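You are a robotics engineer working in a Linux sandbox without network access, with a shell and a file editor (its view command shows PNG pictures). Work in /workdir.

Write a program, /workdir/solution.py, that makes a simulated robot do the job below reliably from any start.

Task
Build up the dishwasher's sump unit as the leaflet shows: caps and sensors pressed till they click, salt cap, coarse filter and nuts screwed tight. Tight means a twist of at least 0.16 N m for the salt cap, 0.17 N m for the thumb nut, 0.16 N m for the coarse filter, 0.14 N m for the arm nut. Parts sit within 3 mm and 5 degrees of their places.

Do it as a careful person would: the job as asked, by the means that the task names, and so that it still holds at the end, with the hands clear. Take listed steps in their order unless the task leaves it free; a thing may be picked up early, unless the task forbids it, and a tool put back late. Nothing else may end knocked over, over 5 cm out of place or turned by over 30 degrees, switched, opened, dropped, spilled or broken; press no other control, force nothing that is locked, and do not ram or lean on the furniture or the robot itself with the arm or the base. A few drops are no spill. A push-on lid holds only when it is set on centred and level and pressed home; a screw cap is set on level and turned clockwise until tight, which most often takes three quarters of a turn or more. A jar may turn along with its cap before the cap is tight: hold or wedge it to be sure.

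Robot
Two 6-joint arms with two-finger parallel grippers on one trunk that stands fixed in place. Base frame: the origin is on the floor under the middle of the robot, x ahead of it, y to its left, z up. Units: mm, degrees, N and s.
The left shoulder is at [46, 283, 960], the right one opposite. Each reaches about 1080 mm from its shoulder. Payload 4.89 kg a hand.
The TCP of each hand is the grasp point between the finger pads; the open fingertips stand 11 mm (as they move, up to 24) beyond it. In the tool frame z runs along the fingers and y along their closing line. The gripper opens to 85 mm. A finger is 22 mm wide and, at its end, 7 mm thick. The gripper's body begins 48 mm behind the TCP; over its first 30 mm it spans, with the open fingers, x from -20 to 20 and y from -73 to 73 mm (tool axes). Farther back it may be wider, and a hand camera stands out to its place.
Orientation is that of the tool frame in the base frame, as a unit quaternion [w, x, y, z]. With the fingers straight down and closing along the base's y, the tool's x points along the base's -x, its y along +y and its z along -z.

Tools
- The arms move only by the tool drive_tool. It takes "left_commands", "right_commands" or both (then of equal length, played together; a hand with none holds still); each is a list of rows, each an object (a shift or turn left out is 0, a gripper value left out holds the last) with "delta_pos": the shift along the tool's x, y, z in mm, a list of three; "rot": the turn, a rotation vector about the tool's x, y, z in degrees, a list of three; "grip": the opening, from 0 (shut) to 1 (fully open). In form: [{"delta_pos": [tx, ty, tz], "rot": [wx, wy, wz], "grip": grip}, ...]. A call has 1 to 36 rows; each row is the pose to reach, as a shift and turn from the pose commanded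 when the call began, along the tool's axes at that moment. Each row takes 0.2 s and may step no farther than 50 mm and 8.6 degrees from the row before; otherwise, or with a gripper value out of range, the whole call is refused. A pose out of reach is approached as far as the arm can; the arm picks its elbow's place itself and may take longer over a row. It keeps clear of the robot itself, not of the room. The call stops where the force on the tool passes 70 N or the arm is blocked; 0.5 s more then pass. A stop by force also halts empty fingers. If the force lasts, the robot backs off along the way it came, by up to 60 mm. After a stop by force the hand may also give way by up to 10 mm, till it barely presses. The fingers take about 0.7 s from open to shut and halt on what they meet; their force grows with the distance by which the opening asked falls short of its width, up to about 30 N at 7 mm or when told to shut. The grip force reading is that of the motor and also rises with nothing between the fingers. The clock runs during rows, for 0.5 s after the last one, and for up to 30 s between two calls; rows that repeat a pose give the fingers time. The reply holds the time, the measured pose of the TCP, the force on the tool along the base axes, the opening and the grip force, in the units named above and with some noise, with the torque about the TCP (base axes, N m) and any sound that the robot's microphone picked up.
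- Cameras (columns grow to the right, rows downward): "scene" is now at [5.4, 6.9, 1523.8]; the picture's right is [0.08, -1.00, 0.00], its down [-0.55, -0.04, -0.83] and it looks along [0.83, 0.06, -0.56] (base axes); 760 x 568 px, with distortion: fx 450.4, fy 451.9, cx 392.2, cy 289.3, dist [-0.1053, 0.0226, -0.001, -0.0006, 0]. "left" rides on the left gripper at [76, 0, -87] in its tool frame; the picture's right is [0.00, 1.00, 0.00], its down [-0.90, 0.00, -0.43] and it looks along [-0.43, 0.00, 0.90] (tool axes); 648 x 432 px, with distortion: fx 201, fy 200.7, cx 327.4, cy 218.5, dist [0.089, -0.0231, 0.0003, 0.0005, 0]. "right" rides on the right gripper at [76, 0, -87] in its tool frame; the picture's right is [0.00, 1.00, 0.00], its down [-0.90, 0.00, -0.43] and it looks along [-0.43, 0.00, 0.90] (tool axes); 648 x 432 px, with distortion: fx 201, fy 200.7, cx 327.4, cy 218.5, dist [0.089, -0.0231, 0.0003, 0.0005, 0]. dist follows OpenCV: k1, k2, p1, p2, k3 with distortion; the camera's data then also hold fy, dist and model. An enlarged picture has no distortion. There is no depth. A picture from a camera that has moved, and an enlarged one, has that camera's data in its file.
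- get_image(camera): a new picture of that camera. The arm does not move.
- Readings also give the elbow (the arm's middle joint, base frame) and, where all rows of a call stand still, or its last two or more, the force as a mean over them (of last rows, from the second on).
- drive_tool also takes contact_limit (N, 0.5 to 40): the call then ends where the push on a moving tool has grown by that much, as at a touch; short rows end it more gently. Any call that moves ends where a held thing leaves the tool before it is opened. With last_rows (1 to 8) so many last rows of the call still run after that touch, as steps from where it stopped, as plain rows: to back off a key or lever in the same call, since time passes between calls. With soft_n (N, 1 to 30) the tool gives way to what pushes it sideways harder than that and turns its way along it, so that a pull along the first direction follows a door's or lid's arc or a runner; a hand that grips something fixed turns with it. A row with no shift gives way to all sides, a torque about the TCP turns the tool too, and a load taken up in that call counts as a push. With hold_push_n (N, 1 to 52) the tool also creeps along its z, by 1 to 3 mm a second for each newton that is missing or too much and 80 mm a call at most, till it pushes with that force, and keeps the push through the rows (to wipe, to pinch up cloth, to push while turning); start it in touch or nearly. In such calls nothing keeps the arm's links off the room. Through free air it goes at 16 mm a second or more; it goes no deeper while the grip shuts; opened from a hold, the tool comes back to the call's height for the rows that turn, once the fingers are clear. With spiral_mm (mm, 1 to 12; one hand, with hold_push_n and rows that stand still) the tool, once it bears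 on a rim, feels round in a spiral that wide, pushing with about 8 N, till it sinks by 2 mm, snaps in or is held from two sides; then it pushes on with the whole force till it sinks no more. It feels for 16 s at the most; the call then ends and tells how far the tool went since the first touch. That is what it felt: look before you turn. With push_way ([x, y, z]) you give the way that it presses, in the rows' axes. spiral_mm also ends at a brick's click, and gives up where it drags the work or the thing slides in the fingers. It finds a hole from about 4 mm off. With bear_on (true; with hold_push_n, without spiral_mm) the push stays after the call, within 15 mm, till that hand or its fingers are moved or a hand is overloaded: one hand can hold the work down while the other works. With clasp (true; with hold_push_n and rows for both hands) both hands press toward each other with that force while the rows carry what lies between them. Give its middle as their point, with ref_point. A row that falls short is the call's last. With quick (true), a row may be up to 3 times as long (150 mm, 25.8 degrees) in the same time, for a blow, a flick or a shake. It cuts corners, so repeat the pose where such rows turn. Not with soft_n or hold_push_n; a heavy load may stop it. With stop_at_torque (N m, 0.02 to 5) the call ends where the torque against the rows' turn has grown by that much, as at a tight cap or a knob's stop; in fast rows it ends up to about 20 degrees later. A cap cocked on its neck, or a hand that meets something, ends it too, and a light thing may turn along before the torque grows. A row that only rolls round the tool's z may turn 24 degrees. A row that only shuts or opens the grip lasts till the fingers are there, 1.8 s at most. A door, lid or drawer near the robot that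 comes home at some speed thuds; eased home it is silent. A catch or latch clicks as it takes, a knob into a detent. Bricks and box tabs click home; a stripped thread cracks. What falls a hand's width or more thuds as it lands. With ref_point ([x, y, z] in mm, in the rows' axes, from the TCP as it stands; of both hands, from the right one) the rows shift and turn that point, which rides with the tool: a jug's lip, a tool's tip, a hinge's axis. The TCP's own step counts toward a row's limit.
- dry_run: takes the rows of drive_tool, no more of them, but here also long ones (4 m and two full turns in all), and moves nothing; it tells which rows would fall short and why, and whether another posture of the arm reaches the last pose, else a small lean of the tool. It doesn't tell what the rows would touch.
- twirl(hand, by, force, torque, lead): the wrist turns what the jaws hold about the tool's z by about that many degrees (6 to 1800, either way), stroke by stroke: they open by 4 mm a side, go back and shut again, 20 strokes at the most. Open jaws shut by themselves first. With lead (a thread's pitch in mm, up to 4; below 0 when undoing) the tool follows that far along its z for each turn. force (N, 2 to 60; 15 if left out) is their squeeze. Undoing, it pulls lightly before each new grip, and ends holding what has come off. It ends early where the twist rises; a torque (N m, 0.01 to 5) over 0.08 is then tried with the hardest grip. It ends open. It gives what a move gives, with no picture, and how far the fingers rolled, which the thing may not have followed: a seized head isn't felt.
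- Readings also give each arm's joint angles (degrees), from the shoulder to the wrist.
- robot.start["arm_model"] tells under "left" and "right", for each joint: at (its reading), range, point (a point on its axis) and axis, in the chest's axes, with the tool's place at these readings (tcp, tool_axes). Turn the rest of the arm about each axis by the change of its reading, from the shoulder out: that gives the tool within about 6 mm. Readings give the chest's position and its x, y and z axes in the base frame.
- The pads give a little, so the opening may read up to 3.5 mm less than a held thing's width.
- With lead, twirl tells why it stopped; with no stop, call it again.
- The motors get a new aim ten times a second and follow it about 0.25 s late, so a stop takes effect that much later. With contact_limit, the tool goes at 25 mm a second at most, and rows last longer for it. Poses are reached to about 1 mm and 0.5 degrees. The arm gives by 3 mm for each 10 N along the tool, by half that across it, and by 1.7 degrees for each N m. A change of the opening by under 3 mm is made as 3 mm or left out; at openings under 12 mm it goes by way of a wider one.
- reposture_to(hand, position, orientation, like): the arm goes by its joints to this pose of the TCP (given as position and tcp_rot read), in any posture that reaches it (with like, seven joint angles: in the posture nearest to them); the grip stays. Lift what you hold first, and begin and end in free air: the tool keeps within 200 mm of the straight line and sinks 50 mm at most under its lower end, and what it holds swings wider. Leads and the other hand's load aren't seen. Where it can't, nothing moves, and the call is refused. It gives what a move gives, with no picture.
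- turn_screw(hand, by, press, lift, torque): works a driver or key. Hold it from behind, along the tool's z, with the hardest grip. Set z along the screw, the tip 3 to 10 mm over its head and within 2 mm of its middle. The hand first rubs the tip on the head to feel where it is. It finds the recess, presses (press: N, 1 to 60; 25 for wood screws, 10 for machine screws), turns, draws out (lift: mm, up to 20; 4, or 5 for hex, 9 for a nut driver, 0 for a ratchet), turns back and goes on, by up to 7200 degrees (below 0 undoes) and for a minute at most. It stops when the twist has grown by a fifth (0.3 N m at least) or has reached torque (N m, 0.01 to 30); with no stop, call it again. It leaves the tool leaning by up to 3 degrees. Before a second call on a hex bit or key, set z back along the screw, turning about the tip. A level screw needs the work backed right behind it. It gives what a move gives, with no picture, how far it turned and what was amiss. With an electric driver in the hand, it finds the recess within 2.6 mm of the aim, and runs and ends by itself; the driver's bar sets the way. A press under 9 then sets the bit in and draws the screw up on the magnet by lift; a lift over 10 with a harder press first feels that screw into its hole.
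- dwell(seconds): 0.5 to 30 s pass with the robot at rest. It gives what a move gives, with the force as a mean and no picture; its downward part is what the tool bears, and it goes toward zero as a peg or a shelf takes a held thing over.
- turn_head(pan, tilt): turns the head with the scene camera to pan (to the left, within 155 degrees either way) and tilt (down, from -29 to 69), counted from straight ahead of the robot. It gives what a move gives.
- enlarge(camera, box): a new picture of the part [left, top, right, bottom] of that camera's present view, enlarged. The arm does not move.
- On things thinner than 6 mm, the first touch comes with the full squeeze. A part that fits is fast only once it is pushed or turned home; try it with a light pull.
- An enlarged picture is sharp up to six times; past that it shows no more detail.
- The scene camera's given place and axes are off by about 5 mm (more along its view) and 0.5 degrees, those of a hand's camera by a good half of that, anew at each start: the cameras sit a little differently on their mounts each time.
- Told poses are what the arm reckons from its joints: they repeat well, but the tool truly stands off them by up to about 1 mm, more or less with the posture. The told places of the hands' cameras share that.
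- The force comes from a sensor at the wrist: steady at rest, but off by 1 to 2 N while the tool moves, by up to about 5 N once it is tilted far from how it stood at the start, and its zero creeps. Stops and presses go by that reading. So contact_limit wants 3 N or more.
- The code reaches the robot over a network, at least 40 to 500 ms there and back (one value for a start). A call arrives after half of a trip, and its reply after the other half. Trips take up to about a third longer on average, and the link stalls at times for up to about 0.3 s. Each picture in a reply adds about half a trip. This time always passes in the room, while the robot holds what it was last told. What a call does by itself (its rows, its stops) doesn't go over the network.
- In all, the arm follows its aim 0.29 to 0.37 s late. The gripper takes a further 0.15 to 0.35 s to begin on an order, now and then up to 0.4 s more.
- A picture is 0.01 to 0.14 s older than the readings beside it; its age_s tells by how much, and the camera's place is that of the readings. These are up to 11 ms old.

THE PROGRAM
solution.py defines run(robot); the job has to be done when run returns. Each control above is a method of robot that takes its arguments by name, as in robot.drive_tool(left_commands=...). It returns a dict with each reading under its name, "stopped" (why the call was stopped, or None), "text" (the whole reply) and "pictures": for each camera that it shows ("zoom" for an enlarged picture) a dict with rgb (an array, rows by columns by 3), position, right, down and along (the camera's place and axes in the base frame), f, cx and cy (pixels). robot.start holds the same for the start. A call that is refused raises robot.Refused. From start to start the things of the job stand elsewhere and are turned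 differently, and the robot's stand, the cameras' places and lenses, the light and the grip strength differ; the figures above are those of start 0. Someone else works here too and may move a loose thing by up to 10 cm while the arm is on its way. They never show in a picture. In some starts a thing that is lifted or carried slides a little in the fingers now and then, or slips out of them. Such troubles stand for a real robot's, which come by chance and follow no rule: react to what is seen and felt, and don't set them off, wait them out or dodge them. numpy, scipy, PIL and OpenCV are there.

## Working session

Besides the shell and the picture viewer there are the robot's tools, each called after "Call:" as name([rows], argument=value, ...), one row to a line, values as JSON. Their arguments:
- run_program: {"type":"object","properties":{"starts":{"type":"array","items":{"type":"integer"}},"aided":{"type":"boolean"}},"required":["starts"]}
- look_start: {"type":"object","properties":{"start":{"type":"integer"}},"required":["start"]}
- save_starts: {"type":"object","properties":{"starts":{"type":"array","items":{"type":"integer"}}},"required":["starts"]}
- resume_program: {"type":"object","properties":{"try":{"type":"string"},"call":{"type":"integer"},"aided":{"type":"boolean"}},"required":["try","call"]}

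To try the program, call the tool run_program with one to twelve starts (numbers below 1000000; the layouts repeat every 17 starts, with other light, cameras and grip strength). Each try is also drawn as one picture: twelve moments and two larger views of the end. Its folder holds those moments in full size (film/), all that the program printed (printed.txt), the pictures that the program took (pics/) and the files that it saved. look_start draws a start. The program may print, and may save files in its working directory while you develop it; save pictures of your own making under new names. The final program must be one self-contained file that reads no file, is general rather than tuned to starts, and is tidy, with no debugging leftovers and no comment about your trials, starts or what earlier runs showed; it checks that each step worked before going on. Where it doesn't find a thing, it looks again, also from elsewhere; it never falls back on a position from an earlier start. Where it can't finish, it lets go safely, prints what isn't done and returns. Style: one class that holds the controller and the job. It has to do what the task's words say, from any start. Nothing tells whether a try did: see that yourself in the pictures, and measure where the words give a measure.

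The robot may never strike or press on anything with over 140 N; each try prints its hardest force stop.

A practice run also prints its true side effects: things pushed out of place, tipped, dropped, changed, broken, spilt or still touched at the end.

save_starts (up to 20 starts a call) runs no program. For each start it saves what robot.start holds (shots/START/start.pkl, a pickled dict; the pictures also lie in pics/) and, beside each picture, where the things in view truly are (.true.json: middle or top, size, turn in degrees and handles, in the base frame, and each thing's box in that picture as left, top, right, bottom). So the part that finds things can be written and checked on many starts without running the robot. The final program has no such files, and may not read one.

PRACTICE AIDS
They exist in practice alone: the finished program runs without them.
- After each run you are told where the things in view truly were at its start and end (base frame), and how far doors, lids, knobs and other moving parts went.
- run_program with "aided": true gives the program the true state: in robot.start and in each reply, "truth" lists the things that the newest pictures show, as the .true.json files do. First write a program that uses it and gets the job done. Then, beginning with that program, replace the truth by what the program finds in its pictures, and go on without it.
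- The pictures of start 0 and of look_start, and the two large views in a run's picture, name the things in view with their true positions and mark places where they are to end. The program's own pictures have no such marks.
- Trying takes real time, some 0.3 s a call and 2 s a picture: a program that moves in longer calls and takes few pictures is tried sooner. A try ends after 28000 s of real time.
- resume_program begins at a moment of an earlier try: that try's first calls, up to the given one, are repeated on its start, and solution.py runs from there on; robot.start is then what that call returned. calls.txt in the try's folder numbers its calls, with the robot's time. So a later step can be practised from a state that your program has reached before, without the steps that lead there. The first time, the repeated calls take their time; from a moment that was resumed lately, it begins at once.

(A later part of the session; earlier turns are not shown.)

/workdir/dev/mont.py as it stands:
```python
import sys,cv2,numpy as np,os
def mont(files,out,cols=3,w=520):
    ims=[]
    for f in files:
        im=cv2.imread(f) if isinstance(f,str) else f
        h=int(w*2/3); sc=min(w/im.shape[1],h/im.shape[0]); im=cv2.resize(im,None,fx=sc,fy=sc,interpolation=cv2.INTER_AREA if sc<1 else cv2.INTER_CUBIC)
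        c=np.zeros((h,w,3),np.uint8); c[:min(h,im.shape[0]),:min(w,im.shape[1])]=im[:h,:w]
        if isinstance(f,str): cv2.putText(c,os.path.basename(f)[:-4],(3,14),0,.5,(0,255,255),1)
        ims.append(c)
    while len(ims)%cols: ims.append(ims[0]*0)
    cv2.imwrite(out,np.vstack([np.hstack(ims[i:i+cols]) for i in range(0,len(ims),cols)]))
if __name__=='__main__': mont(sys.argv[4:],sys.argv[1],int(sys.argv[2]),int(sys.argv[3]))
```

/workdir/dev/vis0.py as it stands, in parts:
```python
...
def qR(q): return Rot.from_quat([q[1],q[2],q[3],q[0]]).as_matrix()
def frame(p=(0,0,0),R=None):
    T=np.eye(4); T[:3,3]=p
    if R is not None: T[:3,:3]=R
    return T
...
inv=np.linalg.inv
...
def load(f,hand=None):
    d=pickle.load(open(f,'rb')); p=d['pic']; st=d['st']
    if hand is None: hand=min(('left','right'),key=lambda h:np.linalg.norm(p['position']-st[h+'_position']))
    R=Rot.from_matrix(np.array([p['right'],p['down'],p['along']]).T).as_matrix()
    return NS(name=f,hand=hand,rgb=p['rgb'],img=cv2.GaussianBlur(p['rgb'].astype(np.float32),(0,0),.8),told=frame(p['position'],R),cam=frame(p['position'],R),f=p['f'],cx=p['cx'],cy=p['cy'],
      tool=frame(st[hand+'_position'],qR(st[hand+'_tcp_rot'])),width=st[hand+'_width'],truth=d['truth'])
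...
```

View /workdir/start0/pics/000_scene.png

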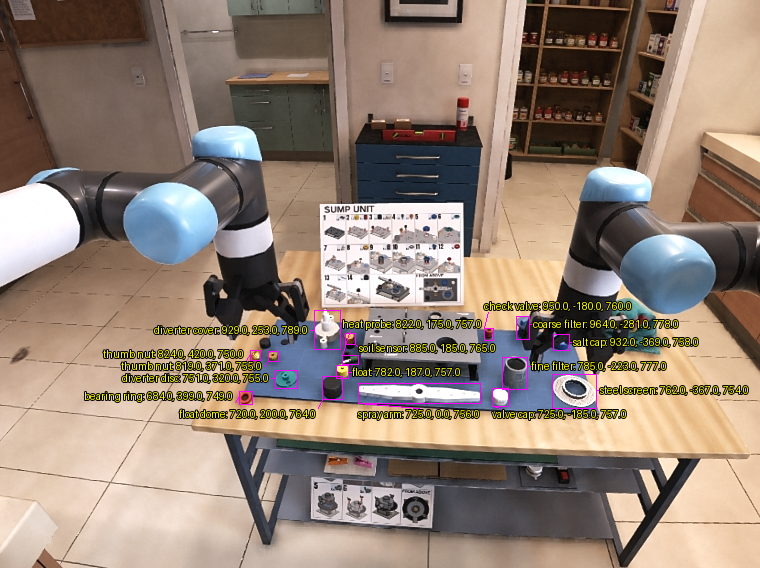

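```bash
cd /workdir; ls runs/006_start11 runs/004_start0 runs/002_start0 pics shots/11 shots/11/pics| head -150; cat dev/ba.py; cat shots/11/pics/*scene*.true.json | head -c 3500
```

```text
pics:
a.png
b.png
m0.png
m1.png
m2.png

runs/002_start0:
L.png
R.png
base.png
calls.txt
film
film.png
leaf.png
leaf1.png
leaf2.png
leaf3.png
leaf4.png
pics
printed.txt
solution.py

runs/004_start0:
a0.pkl
a0.png
a1.pkl
a1.png
calls.txt
film
film.png
pics
printed.txt
solution.py

runs/006_start11:
ba_left0.pkl
ba_left0.png
ba_left1.pkl
ba_left1.png
ba_left2.pkl
ba_left2.png
ba_left3.pkl
ba_left3.png
ba_right0.pkl
ba_right0.png
ba_right1.pkl
ba_right1.png
ba_right2.pkl
ba_right2.png
ba_right3.pkl
ba_right3.png
bb_left0.pkl
bb_left0.png
bb_left1.pkl
bb_left1.png
bb_left2.pkl
bb_left2.png
bb_left3.pkl
bb_left3.png
bb_right0.pkl
bb_right0.png
bb_right1.pkl
bb_right1.png
bb_right2.pkl
bb_right2.png
bb_right3.pkl
bb_right3.png
bw_left0.pkl
bw_left0.png
bw_left1.pkl
bw_left1.png
bw_left2.pkl
bw_left2.png
bw_left3.pkl
bw_left3.png
bw_right0.pkl
bw_right0.png
bw_right1.pkl
bw_right1.png
bw_right2.pkl
bw_right2.png
bw_right3.pkl
bw_right3.png
calls.txt
film
film.png
log.txt
p00_float.pkl
p00_float.png
p01_diverterdisc.pkl
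p01_diverterdisc.png
p02_finefilter.pkl
p02_finefilter.png
p03_steelscreen.pkl
p03_steelscreen.png
p04_sprayarm.pkl
p04_sprayarm.png
p05_valvecap.pkl
p05_valvecap.png
p06_checkvalve.pkl
p06_checkvalve.png
p07_divertercover.pkl
p07_divertercover.png
p08_bearingring.pkl
p08_bearingring.png
p09_soilsensor.pkl
p09_soilsensor.png
p10_heatprobe.pkl
p10_heatprobe.png
p11_floatdome.pkl
p11_floatdome.png
p12_saltcap.pkl
p12_saltcap.png
p13_thumbnut.pkl
p13_thumbnut.png
p14_thumbnut.pkl
p14_thumbnut.png
p15_coarsefilter.pkl
p15_coarsefilter.png
pics
printed.txt
s_left.pkl
s_left.png
s_right.pkl
s_right.png
solution.py
z_left0.pkl
z_left0.png
z_left1.pkl
z_left1.png
z_right0.pkl
z_right0.png
z_right1.pkl
z_right1.png

shots/11:
pics
start.pkl

shots/11/pics:
000_left.json
000_left.png
000_left.true.json
000_right.json
000_right.png
000_right.true.json
000_scene.json
000_scene.png
000_scene.true.json
import sys,glob
from vis0 import *
from mont import mont
np.set_printoptions(suppress=True,linewidth=170,precision=2)
BASE=model([(7.15,0,0,0,-2,112),(4.1,0,0,0,60,112),(5.4,0,0,0,-4,42),(5.4,0,0,0,20,28.1),(5.4,0,0,0,20,55.9),(25.3,0,0,0,-36,-62),
 (17.5,0,6,14.5,-66,110),(3,0,21,0,-66,110),(2.9,0,29,0,-38,42),(2.9,0,29,0,62,42),(3,0,10,0,12,42),(19,0,11,15,62,-35),(13,0,4,10.3,62,-108)],[(-97,97,-140,140,-4,0)])
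ST={0:(725,0),9:(675,150),11:(675,50),12:(725,100)}
mode=sys.argv[1]
groups=[]
for s,(sx,sy) in ST.items():
    for h in ('left','right'):
        groups.append(NS(s=s,h=h,T=frame([sx+155,sy,808]),C=np.eye(4),V=[load(f,h) for f in sorted(glob.glob(f'runs/006_start{s}/b[ab]_{h}?.pkl'))]))
nt=len(BASE.tubes); NM=nt*6+6
for it,reach in enumerate([6,6,6,5,4,3,3,2,2,1.5,1.5,1,1,1,1]):
    N=NM+12*len(groups); H=np.zeros((N,N)); b=np.zeros(N)
    for gi,g in enumerate(groups):
        res=[]
        for v in g.V:
            v.cam=(v.told if mode=='cam' else frame(v.tool[:3,3],(v.told@inv(MOUNT))[:3,:3])@MOUNT)@g.C
            P,G,I,L=edges(BASE,g.T,v)
            if not len(P): continue
            off,w,J=measure(v,P,G,reach); w=w/(1+(off/(reach*.25))**2)
            A=np.zeros((len(P),N)); o=NM+12*gi; Jl=J@g.T[:3,:3]
            A[:,o:o+3]=J; A[:,o+3:o+6]=np.cross(P-g.T[:3,3],J)
            Rc=v.cam[:3,:3]; A[:,o+6:o+9]=-J@Rc; A[:,o+9:o+12]=-np.cross(P-v.cam[:3,3],J)@Rc
            for j,(i,a,c) in enumerate(I):
                if i>=100: A[j,nt*6+a]=Jl[j,a//2]; A[j,nt*6+c]=Jl[j,c//2]; continue
                d=L[j,:2]-BASE.tubes[i,4:]; A[j,i*6+a]=Jl[j,:2]@d/np.linalg.norm(d); A[j,i*6+4:i*6+6]=Jl[j,:2]
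                if c==2 and BASE.tubes[i,2]>0: A[j,i*6+2]=Jl[j,2]
            H+=A.T@(A*w[:,None]); b+=A.T@(off*w); res.append(np.median(abs(off)))
        g.res=np.array(res)
    reg=np.r_[np.full(NM,3. if it>6 else 1e5),np.tile([.01]*3+[1e3]*3+[.5]*3+[2e4]*3,len(groups))]
    reg[nt*6:nt*6+6]=[10,10,1e7,1e7,10,1e7] if it<6 else [1,1,1,1,1,1e7]
    if it>=6:
        for k in (2,):
            e=np.zeros(N); e[nt*6+k:nt*6+k+2]=1; H+=1e6*np.outer(e,e)
    reg[10*6+4]=1e7
    x=np.linalg.solve(H+np.diag(reg),b)
    BASE.tubes+=x[:nt*6].reshape(-1,6); BASE.boxes+=x[nt*6:NM]
    for gi,g in enumerate(groups):
        d=x[NM+12*gi:][:12]; g.T=nudge(g.T,d[:6]); g.C=g.C@frame(d[6:9],Rot.from_rotvec(d[9:]).as_matrix())
for g in groups:
    print(g.s,g.h,(g.T[:3,3]-[*ST[g.s],748]),np.degrees(Rot.from_matrix(g.T[:3,:3]).as_rotvec()),'C',MOUNT[:3,:3]@g.C[:3,3],np.degrees(Rot.from_matrix(g.C[:3,:3]).as_rotvec()),g.res)
print(BASE.tubes,BASE.boxes)
pickle.dump({(g.s,g.h):(g.C,g.T) for g in groups},open(f'dev/cal_{mode}.pkl','wb'))
mont([draw(v,[(BASE,groups[4].T)]) for v in groups[4].V[2:8:1][::1][:4]],'pics/a.png',2,800)
{"time_s": 0.0, "things": [{"name": "check valve", "centre": [840.0, -168.0, 760.0], "size": [20.0, 20.0, 25.0], "yaw": -126.0, "tilt": 0, "foot_top_z": [748.0, 773.0], "box": [465, 269, 474, 279]}, {"name": "float", "centre": [686.0, 234.0, 757.0], "size": [28.0, 28.0, 19.0], "yaw": -134.0, "tilt": 0, "foot_top_z": [748.0, 767.0], "box": [299, 307, 312, 322]}, {"name": "diverter disc", "centre": [666.0, 305.0, 755.0], "size": [52.0, 52.0, 15.0], "yaw": 102.0, "tilt": 0, "foot_top_z": [748.0, 763.0], "box": [263, 313, 286, 331]}, {"name": "diverter cover", "centre": [795.0, 325.0, 789.0], "size": [66.0, 118.0, 82.0], "yaw": -90.0, "tilt": 0, "foot_top_z": [748.0, 830.0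], "box": [264, 260, 292, 301]}, {"name": "fine filter", "centre": [750.0, -150.0, 777.0], "size": [50.0, 50.0, 59.0], "yaw": -90.0, "tilt": 0, "foot_top_z": [748.0, 807.0], "box": [455, 278, 478, 310]}, {"name": "steel screen", "centre": [662.0, -264.0, 754.0], "size": [100.0, 100.0, 13.0], "yaw": -14.0, "tilt": 0, "foot_top_z": [748.0, 761.0], "box": [495, 314, 539, 347]}, {"name": "bearing ring", "centre": [896.0, 432.0, 752.0], "size": [30.0, 30.0, 8.0], "yaw": -116.0, "tilt": 0, "foot_top_z": [748.0, 756.0], "box": [244, 252, 254, 262]}, {"name": "spray arm", "centre": [675.0, 50.0, 756.0], "size": [280.0, 44.0, 16.0], "yaw": -90.0, "tilt": 0, "foot_top_z": [748.0, 763.0], "box": [323, 312, 442, 330]}, {"name": "valve cap", "centre": [688.0, -137.0, 757.0], "size": [35.0, 35.0, 19.0], "yaw": 22.0, "tilt": 0, "foot_top_z": [748.0, 767.0], "box": [454, 311, 470, 326]}, {"name": "soil sensor", "centre": [835.0, 235.0, 765.0], "size": [24.0, 24.0, 35.0], "yaw": -90.0, "tilt": 0, "foot_top_z": [748.0, 783.0], "box": [310, 262, 319, 274]}, {"name": "heat probe", "centre": [785.0, 235.0, 768.0], "size": [18.0, 18.0, 40.0], "yaw": -90.0, "tilt": 0, "foot_top_z": [748.0, 788.0], "box": [307, 274, 315, 285]}, {"name": "float dome", "centre": [917.0, 287.0, 764.0], "size": [43.0, 43.0, 33.0], "yaw": -124.0, "tilt": 0, "foot_top_z": [748.0, 781.0], "box": [293, 241, 310, 260]}, {"name": "salt cap", "centre": [805.0, -281.0, 758.0], "size": [48.0, 48.0, 20.0], "yaw": 111.0, "tilt": 0, "foot_top_z": [748.0, 768.0], "box": [505, 276, 525, 295]}, {"name": "thumb nut", "centre": [813.0, 399.0, 755.0], "size": [24.0, 24.0, 15.0], "yaw": 142.0, "tilt": 0, "foot_top_z": [748.0, 763.0], "box": [247, 272, 257, 281]}, {"name": "thumb nut", "centre": [809.0, 453.0, 755.0], "size": [24.0, 24.0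, 15.0], "yaw": -115.0, "tilt": 0, "foot_top_z": [748.0, 763.0], "box": [227, 273, 237, 282]}, {"name": "coarse filter", "centre": [910.0, -284.0, 778.0], "size": [58.0, 58.0, 60.0], "yaw": -143.0, "tilt": 0, "foot_top_z": [748.0, 808.0], "box": [501, 240, 523, 266]}]}
```

```bash
cd /workdir; python3 dev/mont.py pics/a.png 2 800 runs/002_start0/leaf1.png runs/002_start0/leaf2.png runs/002_start0/leaf3.png runs/002_start0/leaf4.png; python3 dev/mont.py pics/b.png 2 800 runs/006_start11/z_left0.png runs/006_start11/z_left1.png runs/006_start11/z_right0.png runs/006_start11/z_right1.png
```

```text
(no output)
```

View /workdir/pics/a.png

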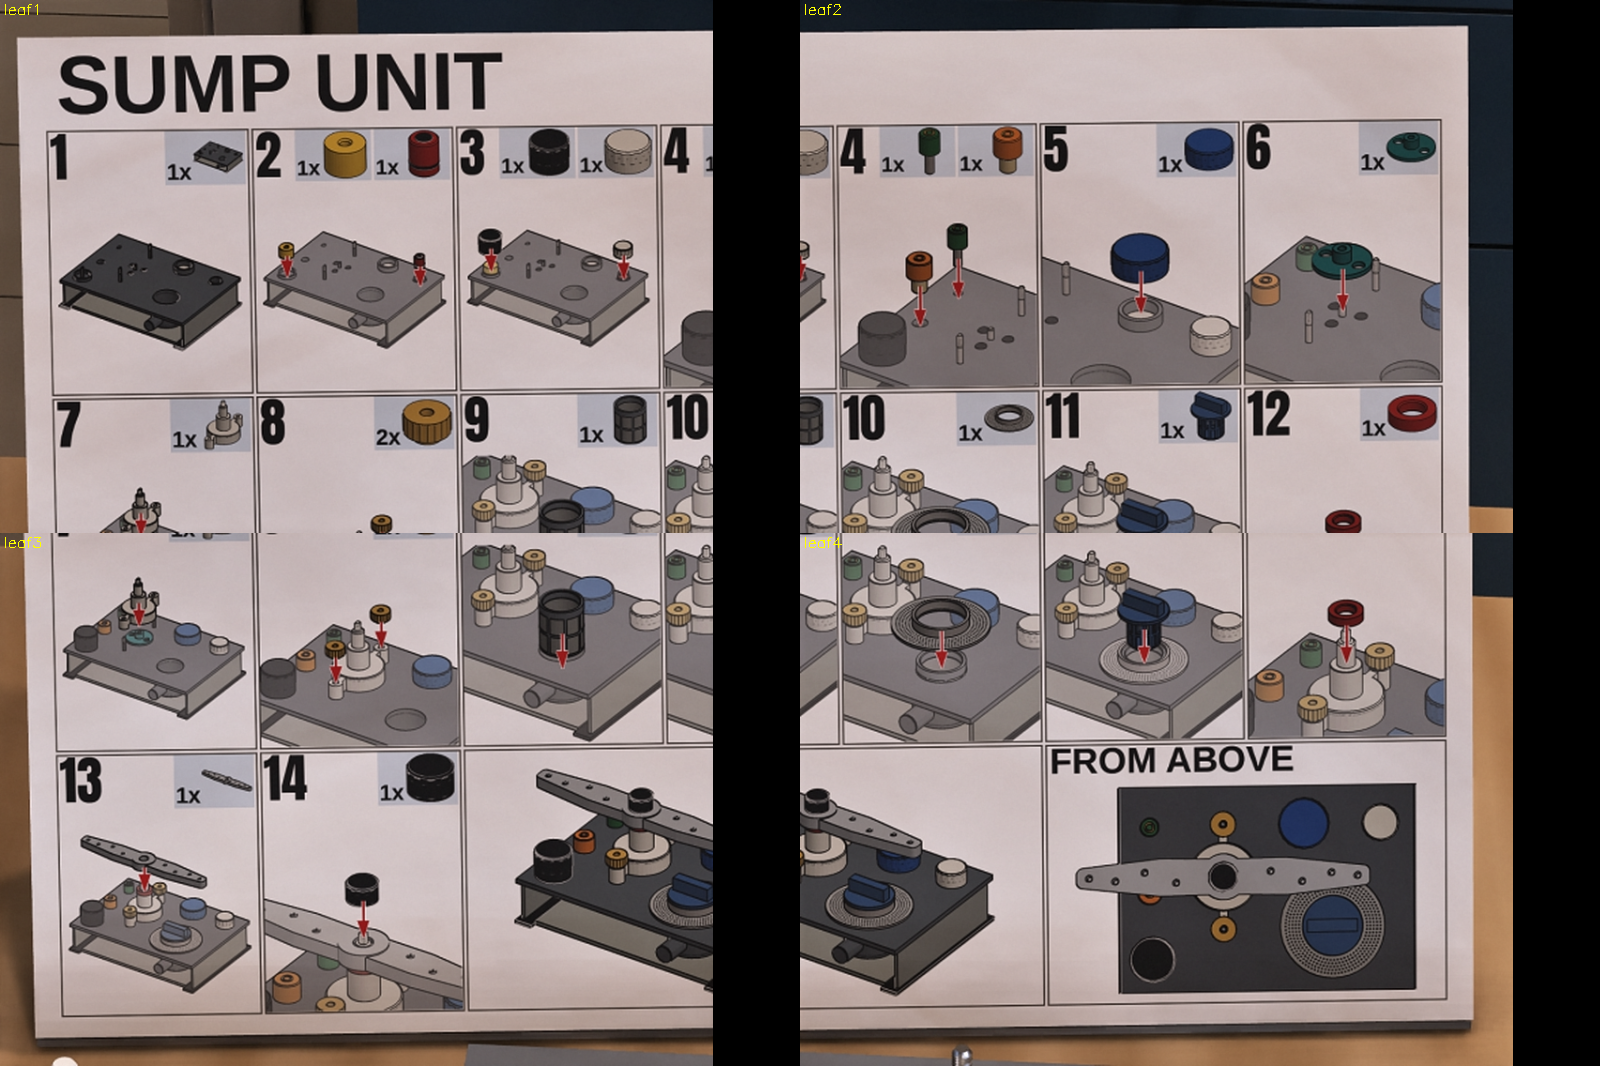

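View /workdir/pics/b.png

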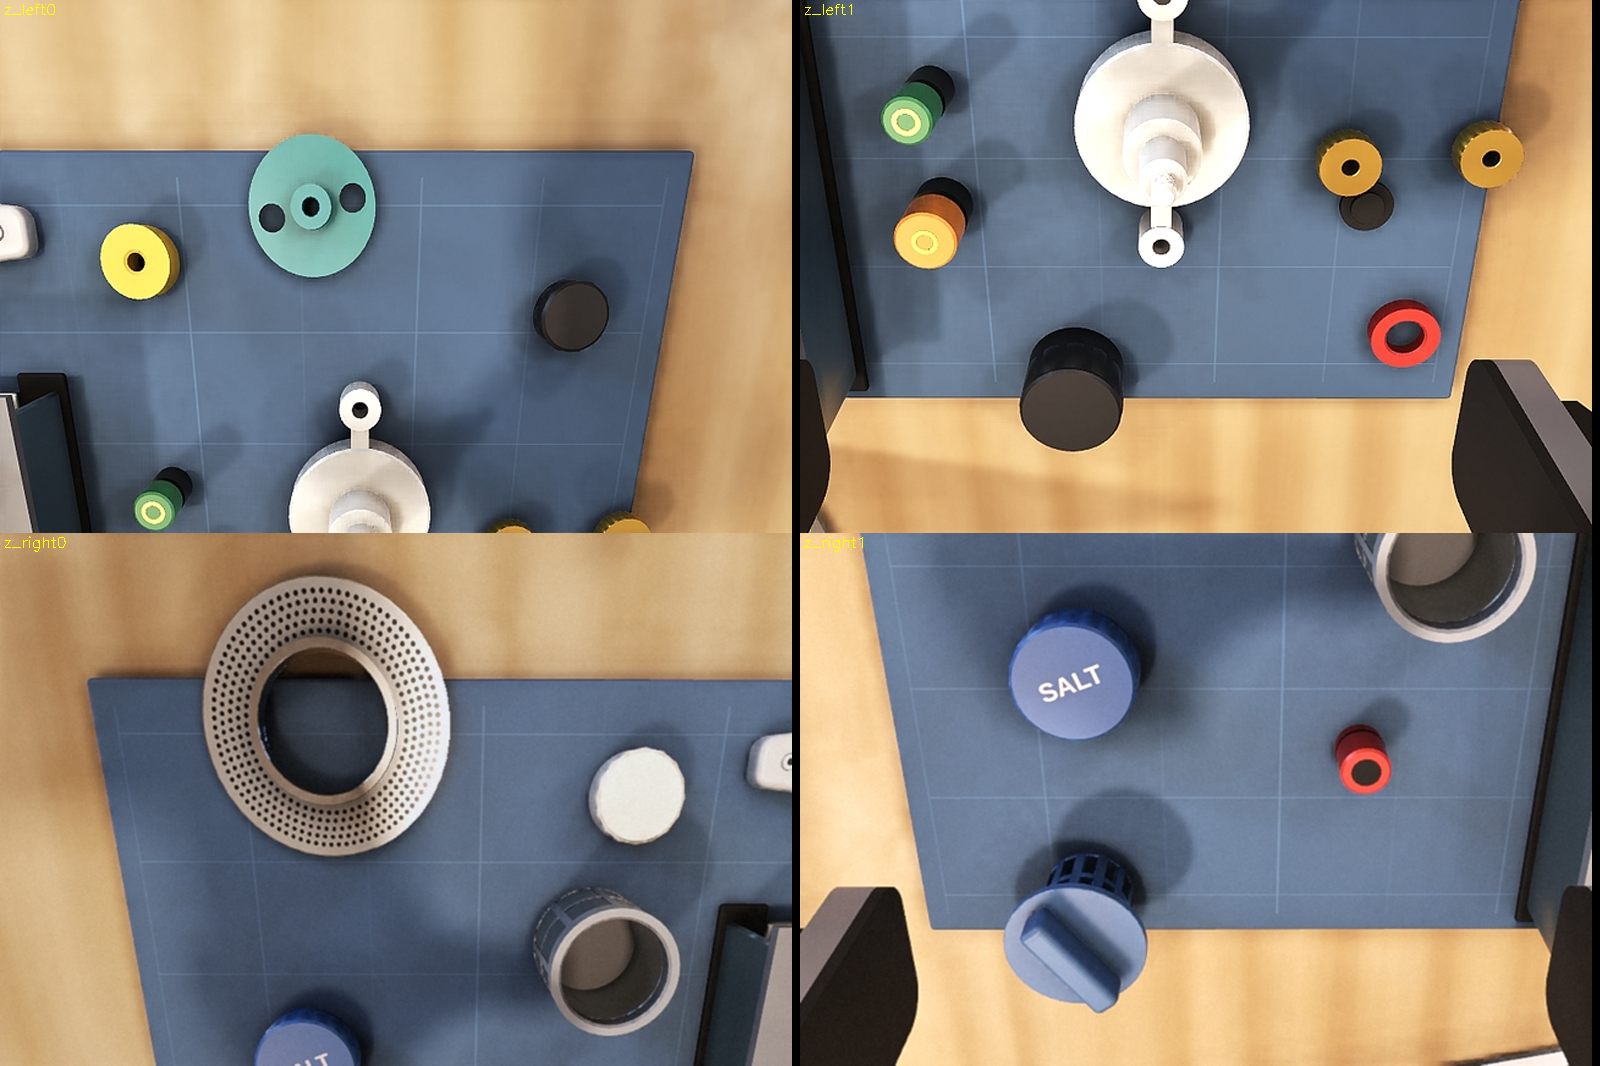

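```bash
cd /workdir; cat > /tmp/a.py <<'E'
import pickle,sys,numpy as np
sys.path.insert(0,'dev')
from vis0 import *
np.set_printoptions(suppress=True,precision=2,linewidth=160)
for s in (0,1,5,9,16):
    st=pickle.load(open(f'shots/{s}/start.pkl','rb'))
    for h in ('left','right'):
        p=st['pictures'][h]; T=frame(st[h+'_position'],qR(st[h+'_tcp_rot'])); C=frame(p['position'],np.array([p['right'],p['down'],p['along']]).T)
        M=inv(T)@C; print(s,h,M[:3,3],M[:3,2],p['rgb'].shape,p['f'],p['cx'],p['cy'],p.get('dist'),st[h+'_position'])
    print(st['chest position'] if 'chest position' in st else [k for k in st], st['pictures']['scene']['rgb'].shape)
print(list(st)); print(st['arm_model']['left']); print(list(p))
E
python3 /tmp/a.py; python3 dev/mont.py pics/a.png 4 400 runs/006_start11/p*.png
```

```text
0 left [ 76.4   -1.15 -86.9 ] [-0.43 -0.    0.9 ] (432, 648, 3) 201.0 327.4 218.5 [ 0.09 -0.02  0.    0.    0.  ] [505.6, 241.2, 1095.9]
0 right [ 75.7   1.4 -85.6] [-0.43 -0.    0.9 ] (432, 648, 3) 201.0 327.4 218.5 [ 0.09 -0.02  0.    0.    0.  ] [515.0, -220.8, 1055.3]
[-0.1, 0.0, 960.2] (568, 760, 3)
1 left [ 76.33  -1.17 -86.85] [-0.43  0.    0.9 ] (432, 648, 3) 201.0 327.4 218.5 [ 0.09 -0.02  0.    0.    0.  ] [489.7, 273.6, 1111.8]
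1 right [ 76.6   2.  -85. ] [-0.43  0.    0.9 ] (432, 648, 3) 201.0 327.4 218.5 [ 0.09 -0.02  0.    0.    0.  ] [540.2, -149.9, 1119.9]
[0.1, 0.1, 959.9] (568, 760, 3)
5 left [ 75.9  -0.7 -87. ] [-0.43 -0.    0.9 ] (432, 648, 3) 201.0 327.4 218.5 [ 0.09 -0.02  0.    0.    0.  ] [614.2, 307.8, 1122.3]
5 right [ 76.6    1.55 -85.5 ] [-0.43 -0.    0.9 ] (432, 648, 3) 201.0 327.4 218.5 [ 0.09 -0.02  0.    0.    0.  ] [531.0, -178.6, 1090.5]
[0.0, 0.1, 959.8] (568, 760, 3)
9 left [ 76.3   0.7 -86.8] [-0.43  0.    0.9 ] (432, 648, 3) 201.0 327.4 218.5 [ 0.09 -0.02  0.    0.    0.  ] [633.6, 333.9, 1118.0]
9 right [ 76.43  -0.93 -85.96] [-0.43  0.    0.9 ] (432, 648, 3) 201.0 327.4 218.5 [ 0.09 -0.02  0.    0.    0.  ] [555.0, -78.6, 1027.2]
[0.0, 0.0, 960.0] (568, 760, 3)
16 left [ 76.4  -0.8 -86.9] [-0.43 -0.    0.9 ] (432, 648, 3) 201.0 327.4 218.5 [ 0.09 -0.02  0.    0.    0.  ] [554.0, 318.5, 1059.8]
16 right [ 76.1    1.15 -85.8 ] [-0.43 -0.    0.9 ] (432, 648, 3) 201.0 327.4 218.5 [ 0.09 -0.02  0.    0.    0.  ] [543.7, -137.5, 1114.8]
[0.3, 0.1, 960.0] (568, 760, 3)
['stopped', 'text', 'time', 'left_position', 'left_tcp_rot', 'left_wrist_force', 'left_ft_torque', 'left_width', 'left_grip_force', 'left_joint angles', 'left_elbow', 'right_position', 'right_tcp_rot', 'right_wrist_force', 'right_ft_torque', 'right_width', 'right_grip_force', 'right_joint angles', 'right_elbow', 'chest position', 'chest axes', 'head pan, tilt', 'pictures', 'arm_model']
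{'at': [-3.8, 0.4, 0.0, 101.83, 102.26, 90.01, -3.79], 'range': [[-170.0, 170.0], [-95.0, 112.0], [0.0, 0.0], [2.0, 164.0], [-66.0, 273.0], [-170.0, 170.0], [-175.0, 175.0]], 'point': [[60.0, 420.0, 0.0], [69.1, 282.3, 0.0], [69.1, 282.3, 0.0], [63.4, 413.2, 425.0], [445.7, 438.6, 341.9], [454.1, 311.9, 341.9], [553.9, 318.5, 242.0]], 'axis': [[0.0, 0.0, -1.0], [-0.0663, 0.9978, 0.0], [0.0, 0.0, 0.0], [-0.0663, 0.9978, 0.0], [0.0663, -0.9978, 0.0], [0.9978, 0.0663, 0.0004], [-0.0004, -0.0002, 1.0]], 'slides': [False, False, False, False, False, False, False], 'tcp': [554.0, 318.5, 99.9], 'tool_axes': [[-1.0, -0.0002, -0.0004], [-0.0002, 1.0, 0.0002], [0.0004, 0.0002, -1.0]]}
['position', 'right', 'down', 'along', 'f', 'cx', 'cy', 'fy', 'dist', 'model', 'age_s', 'rgb']
```

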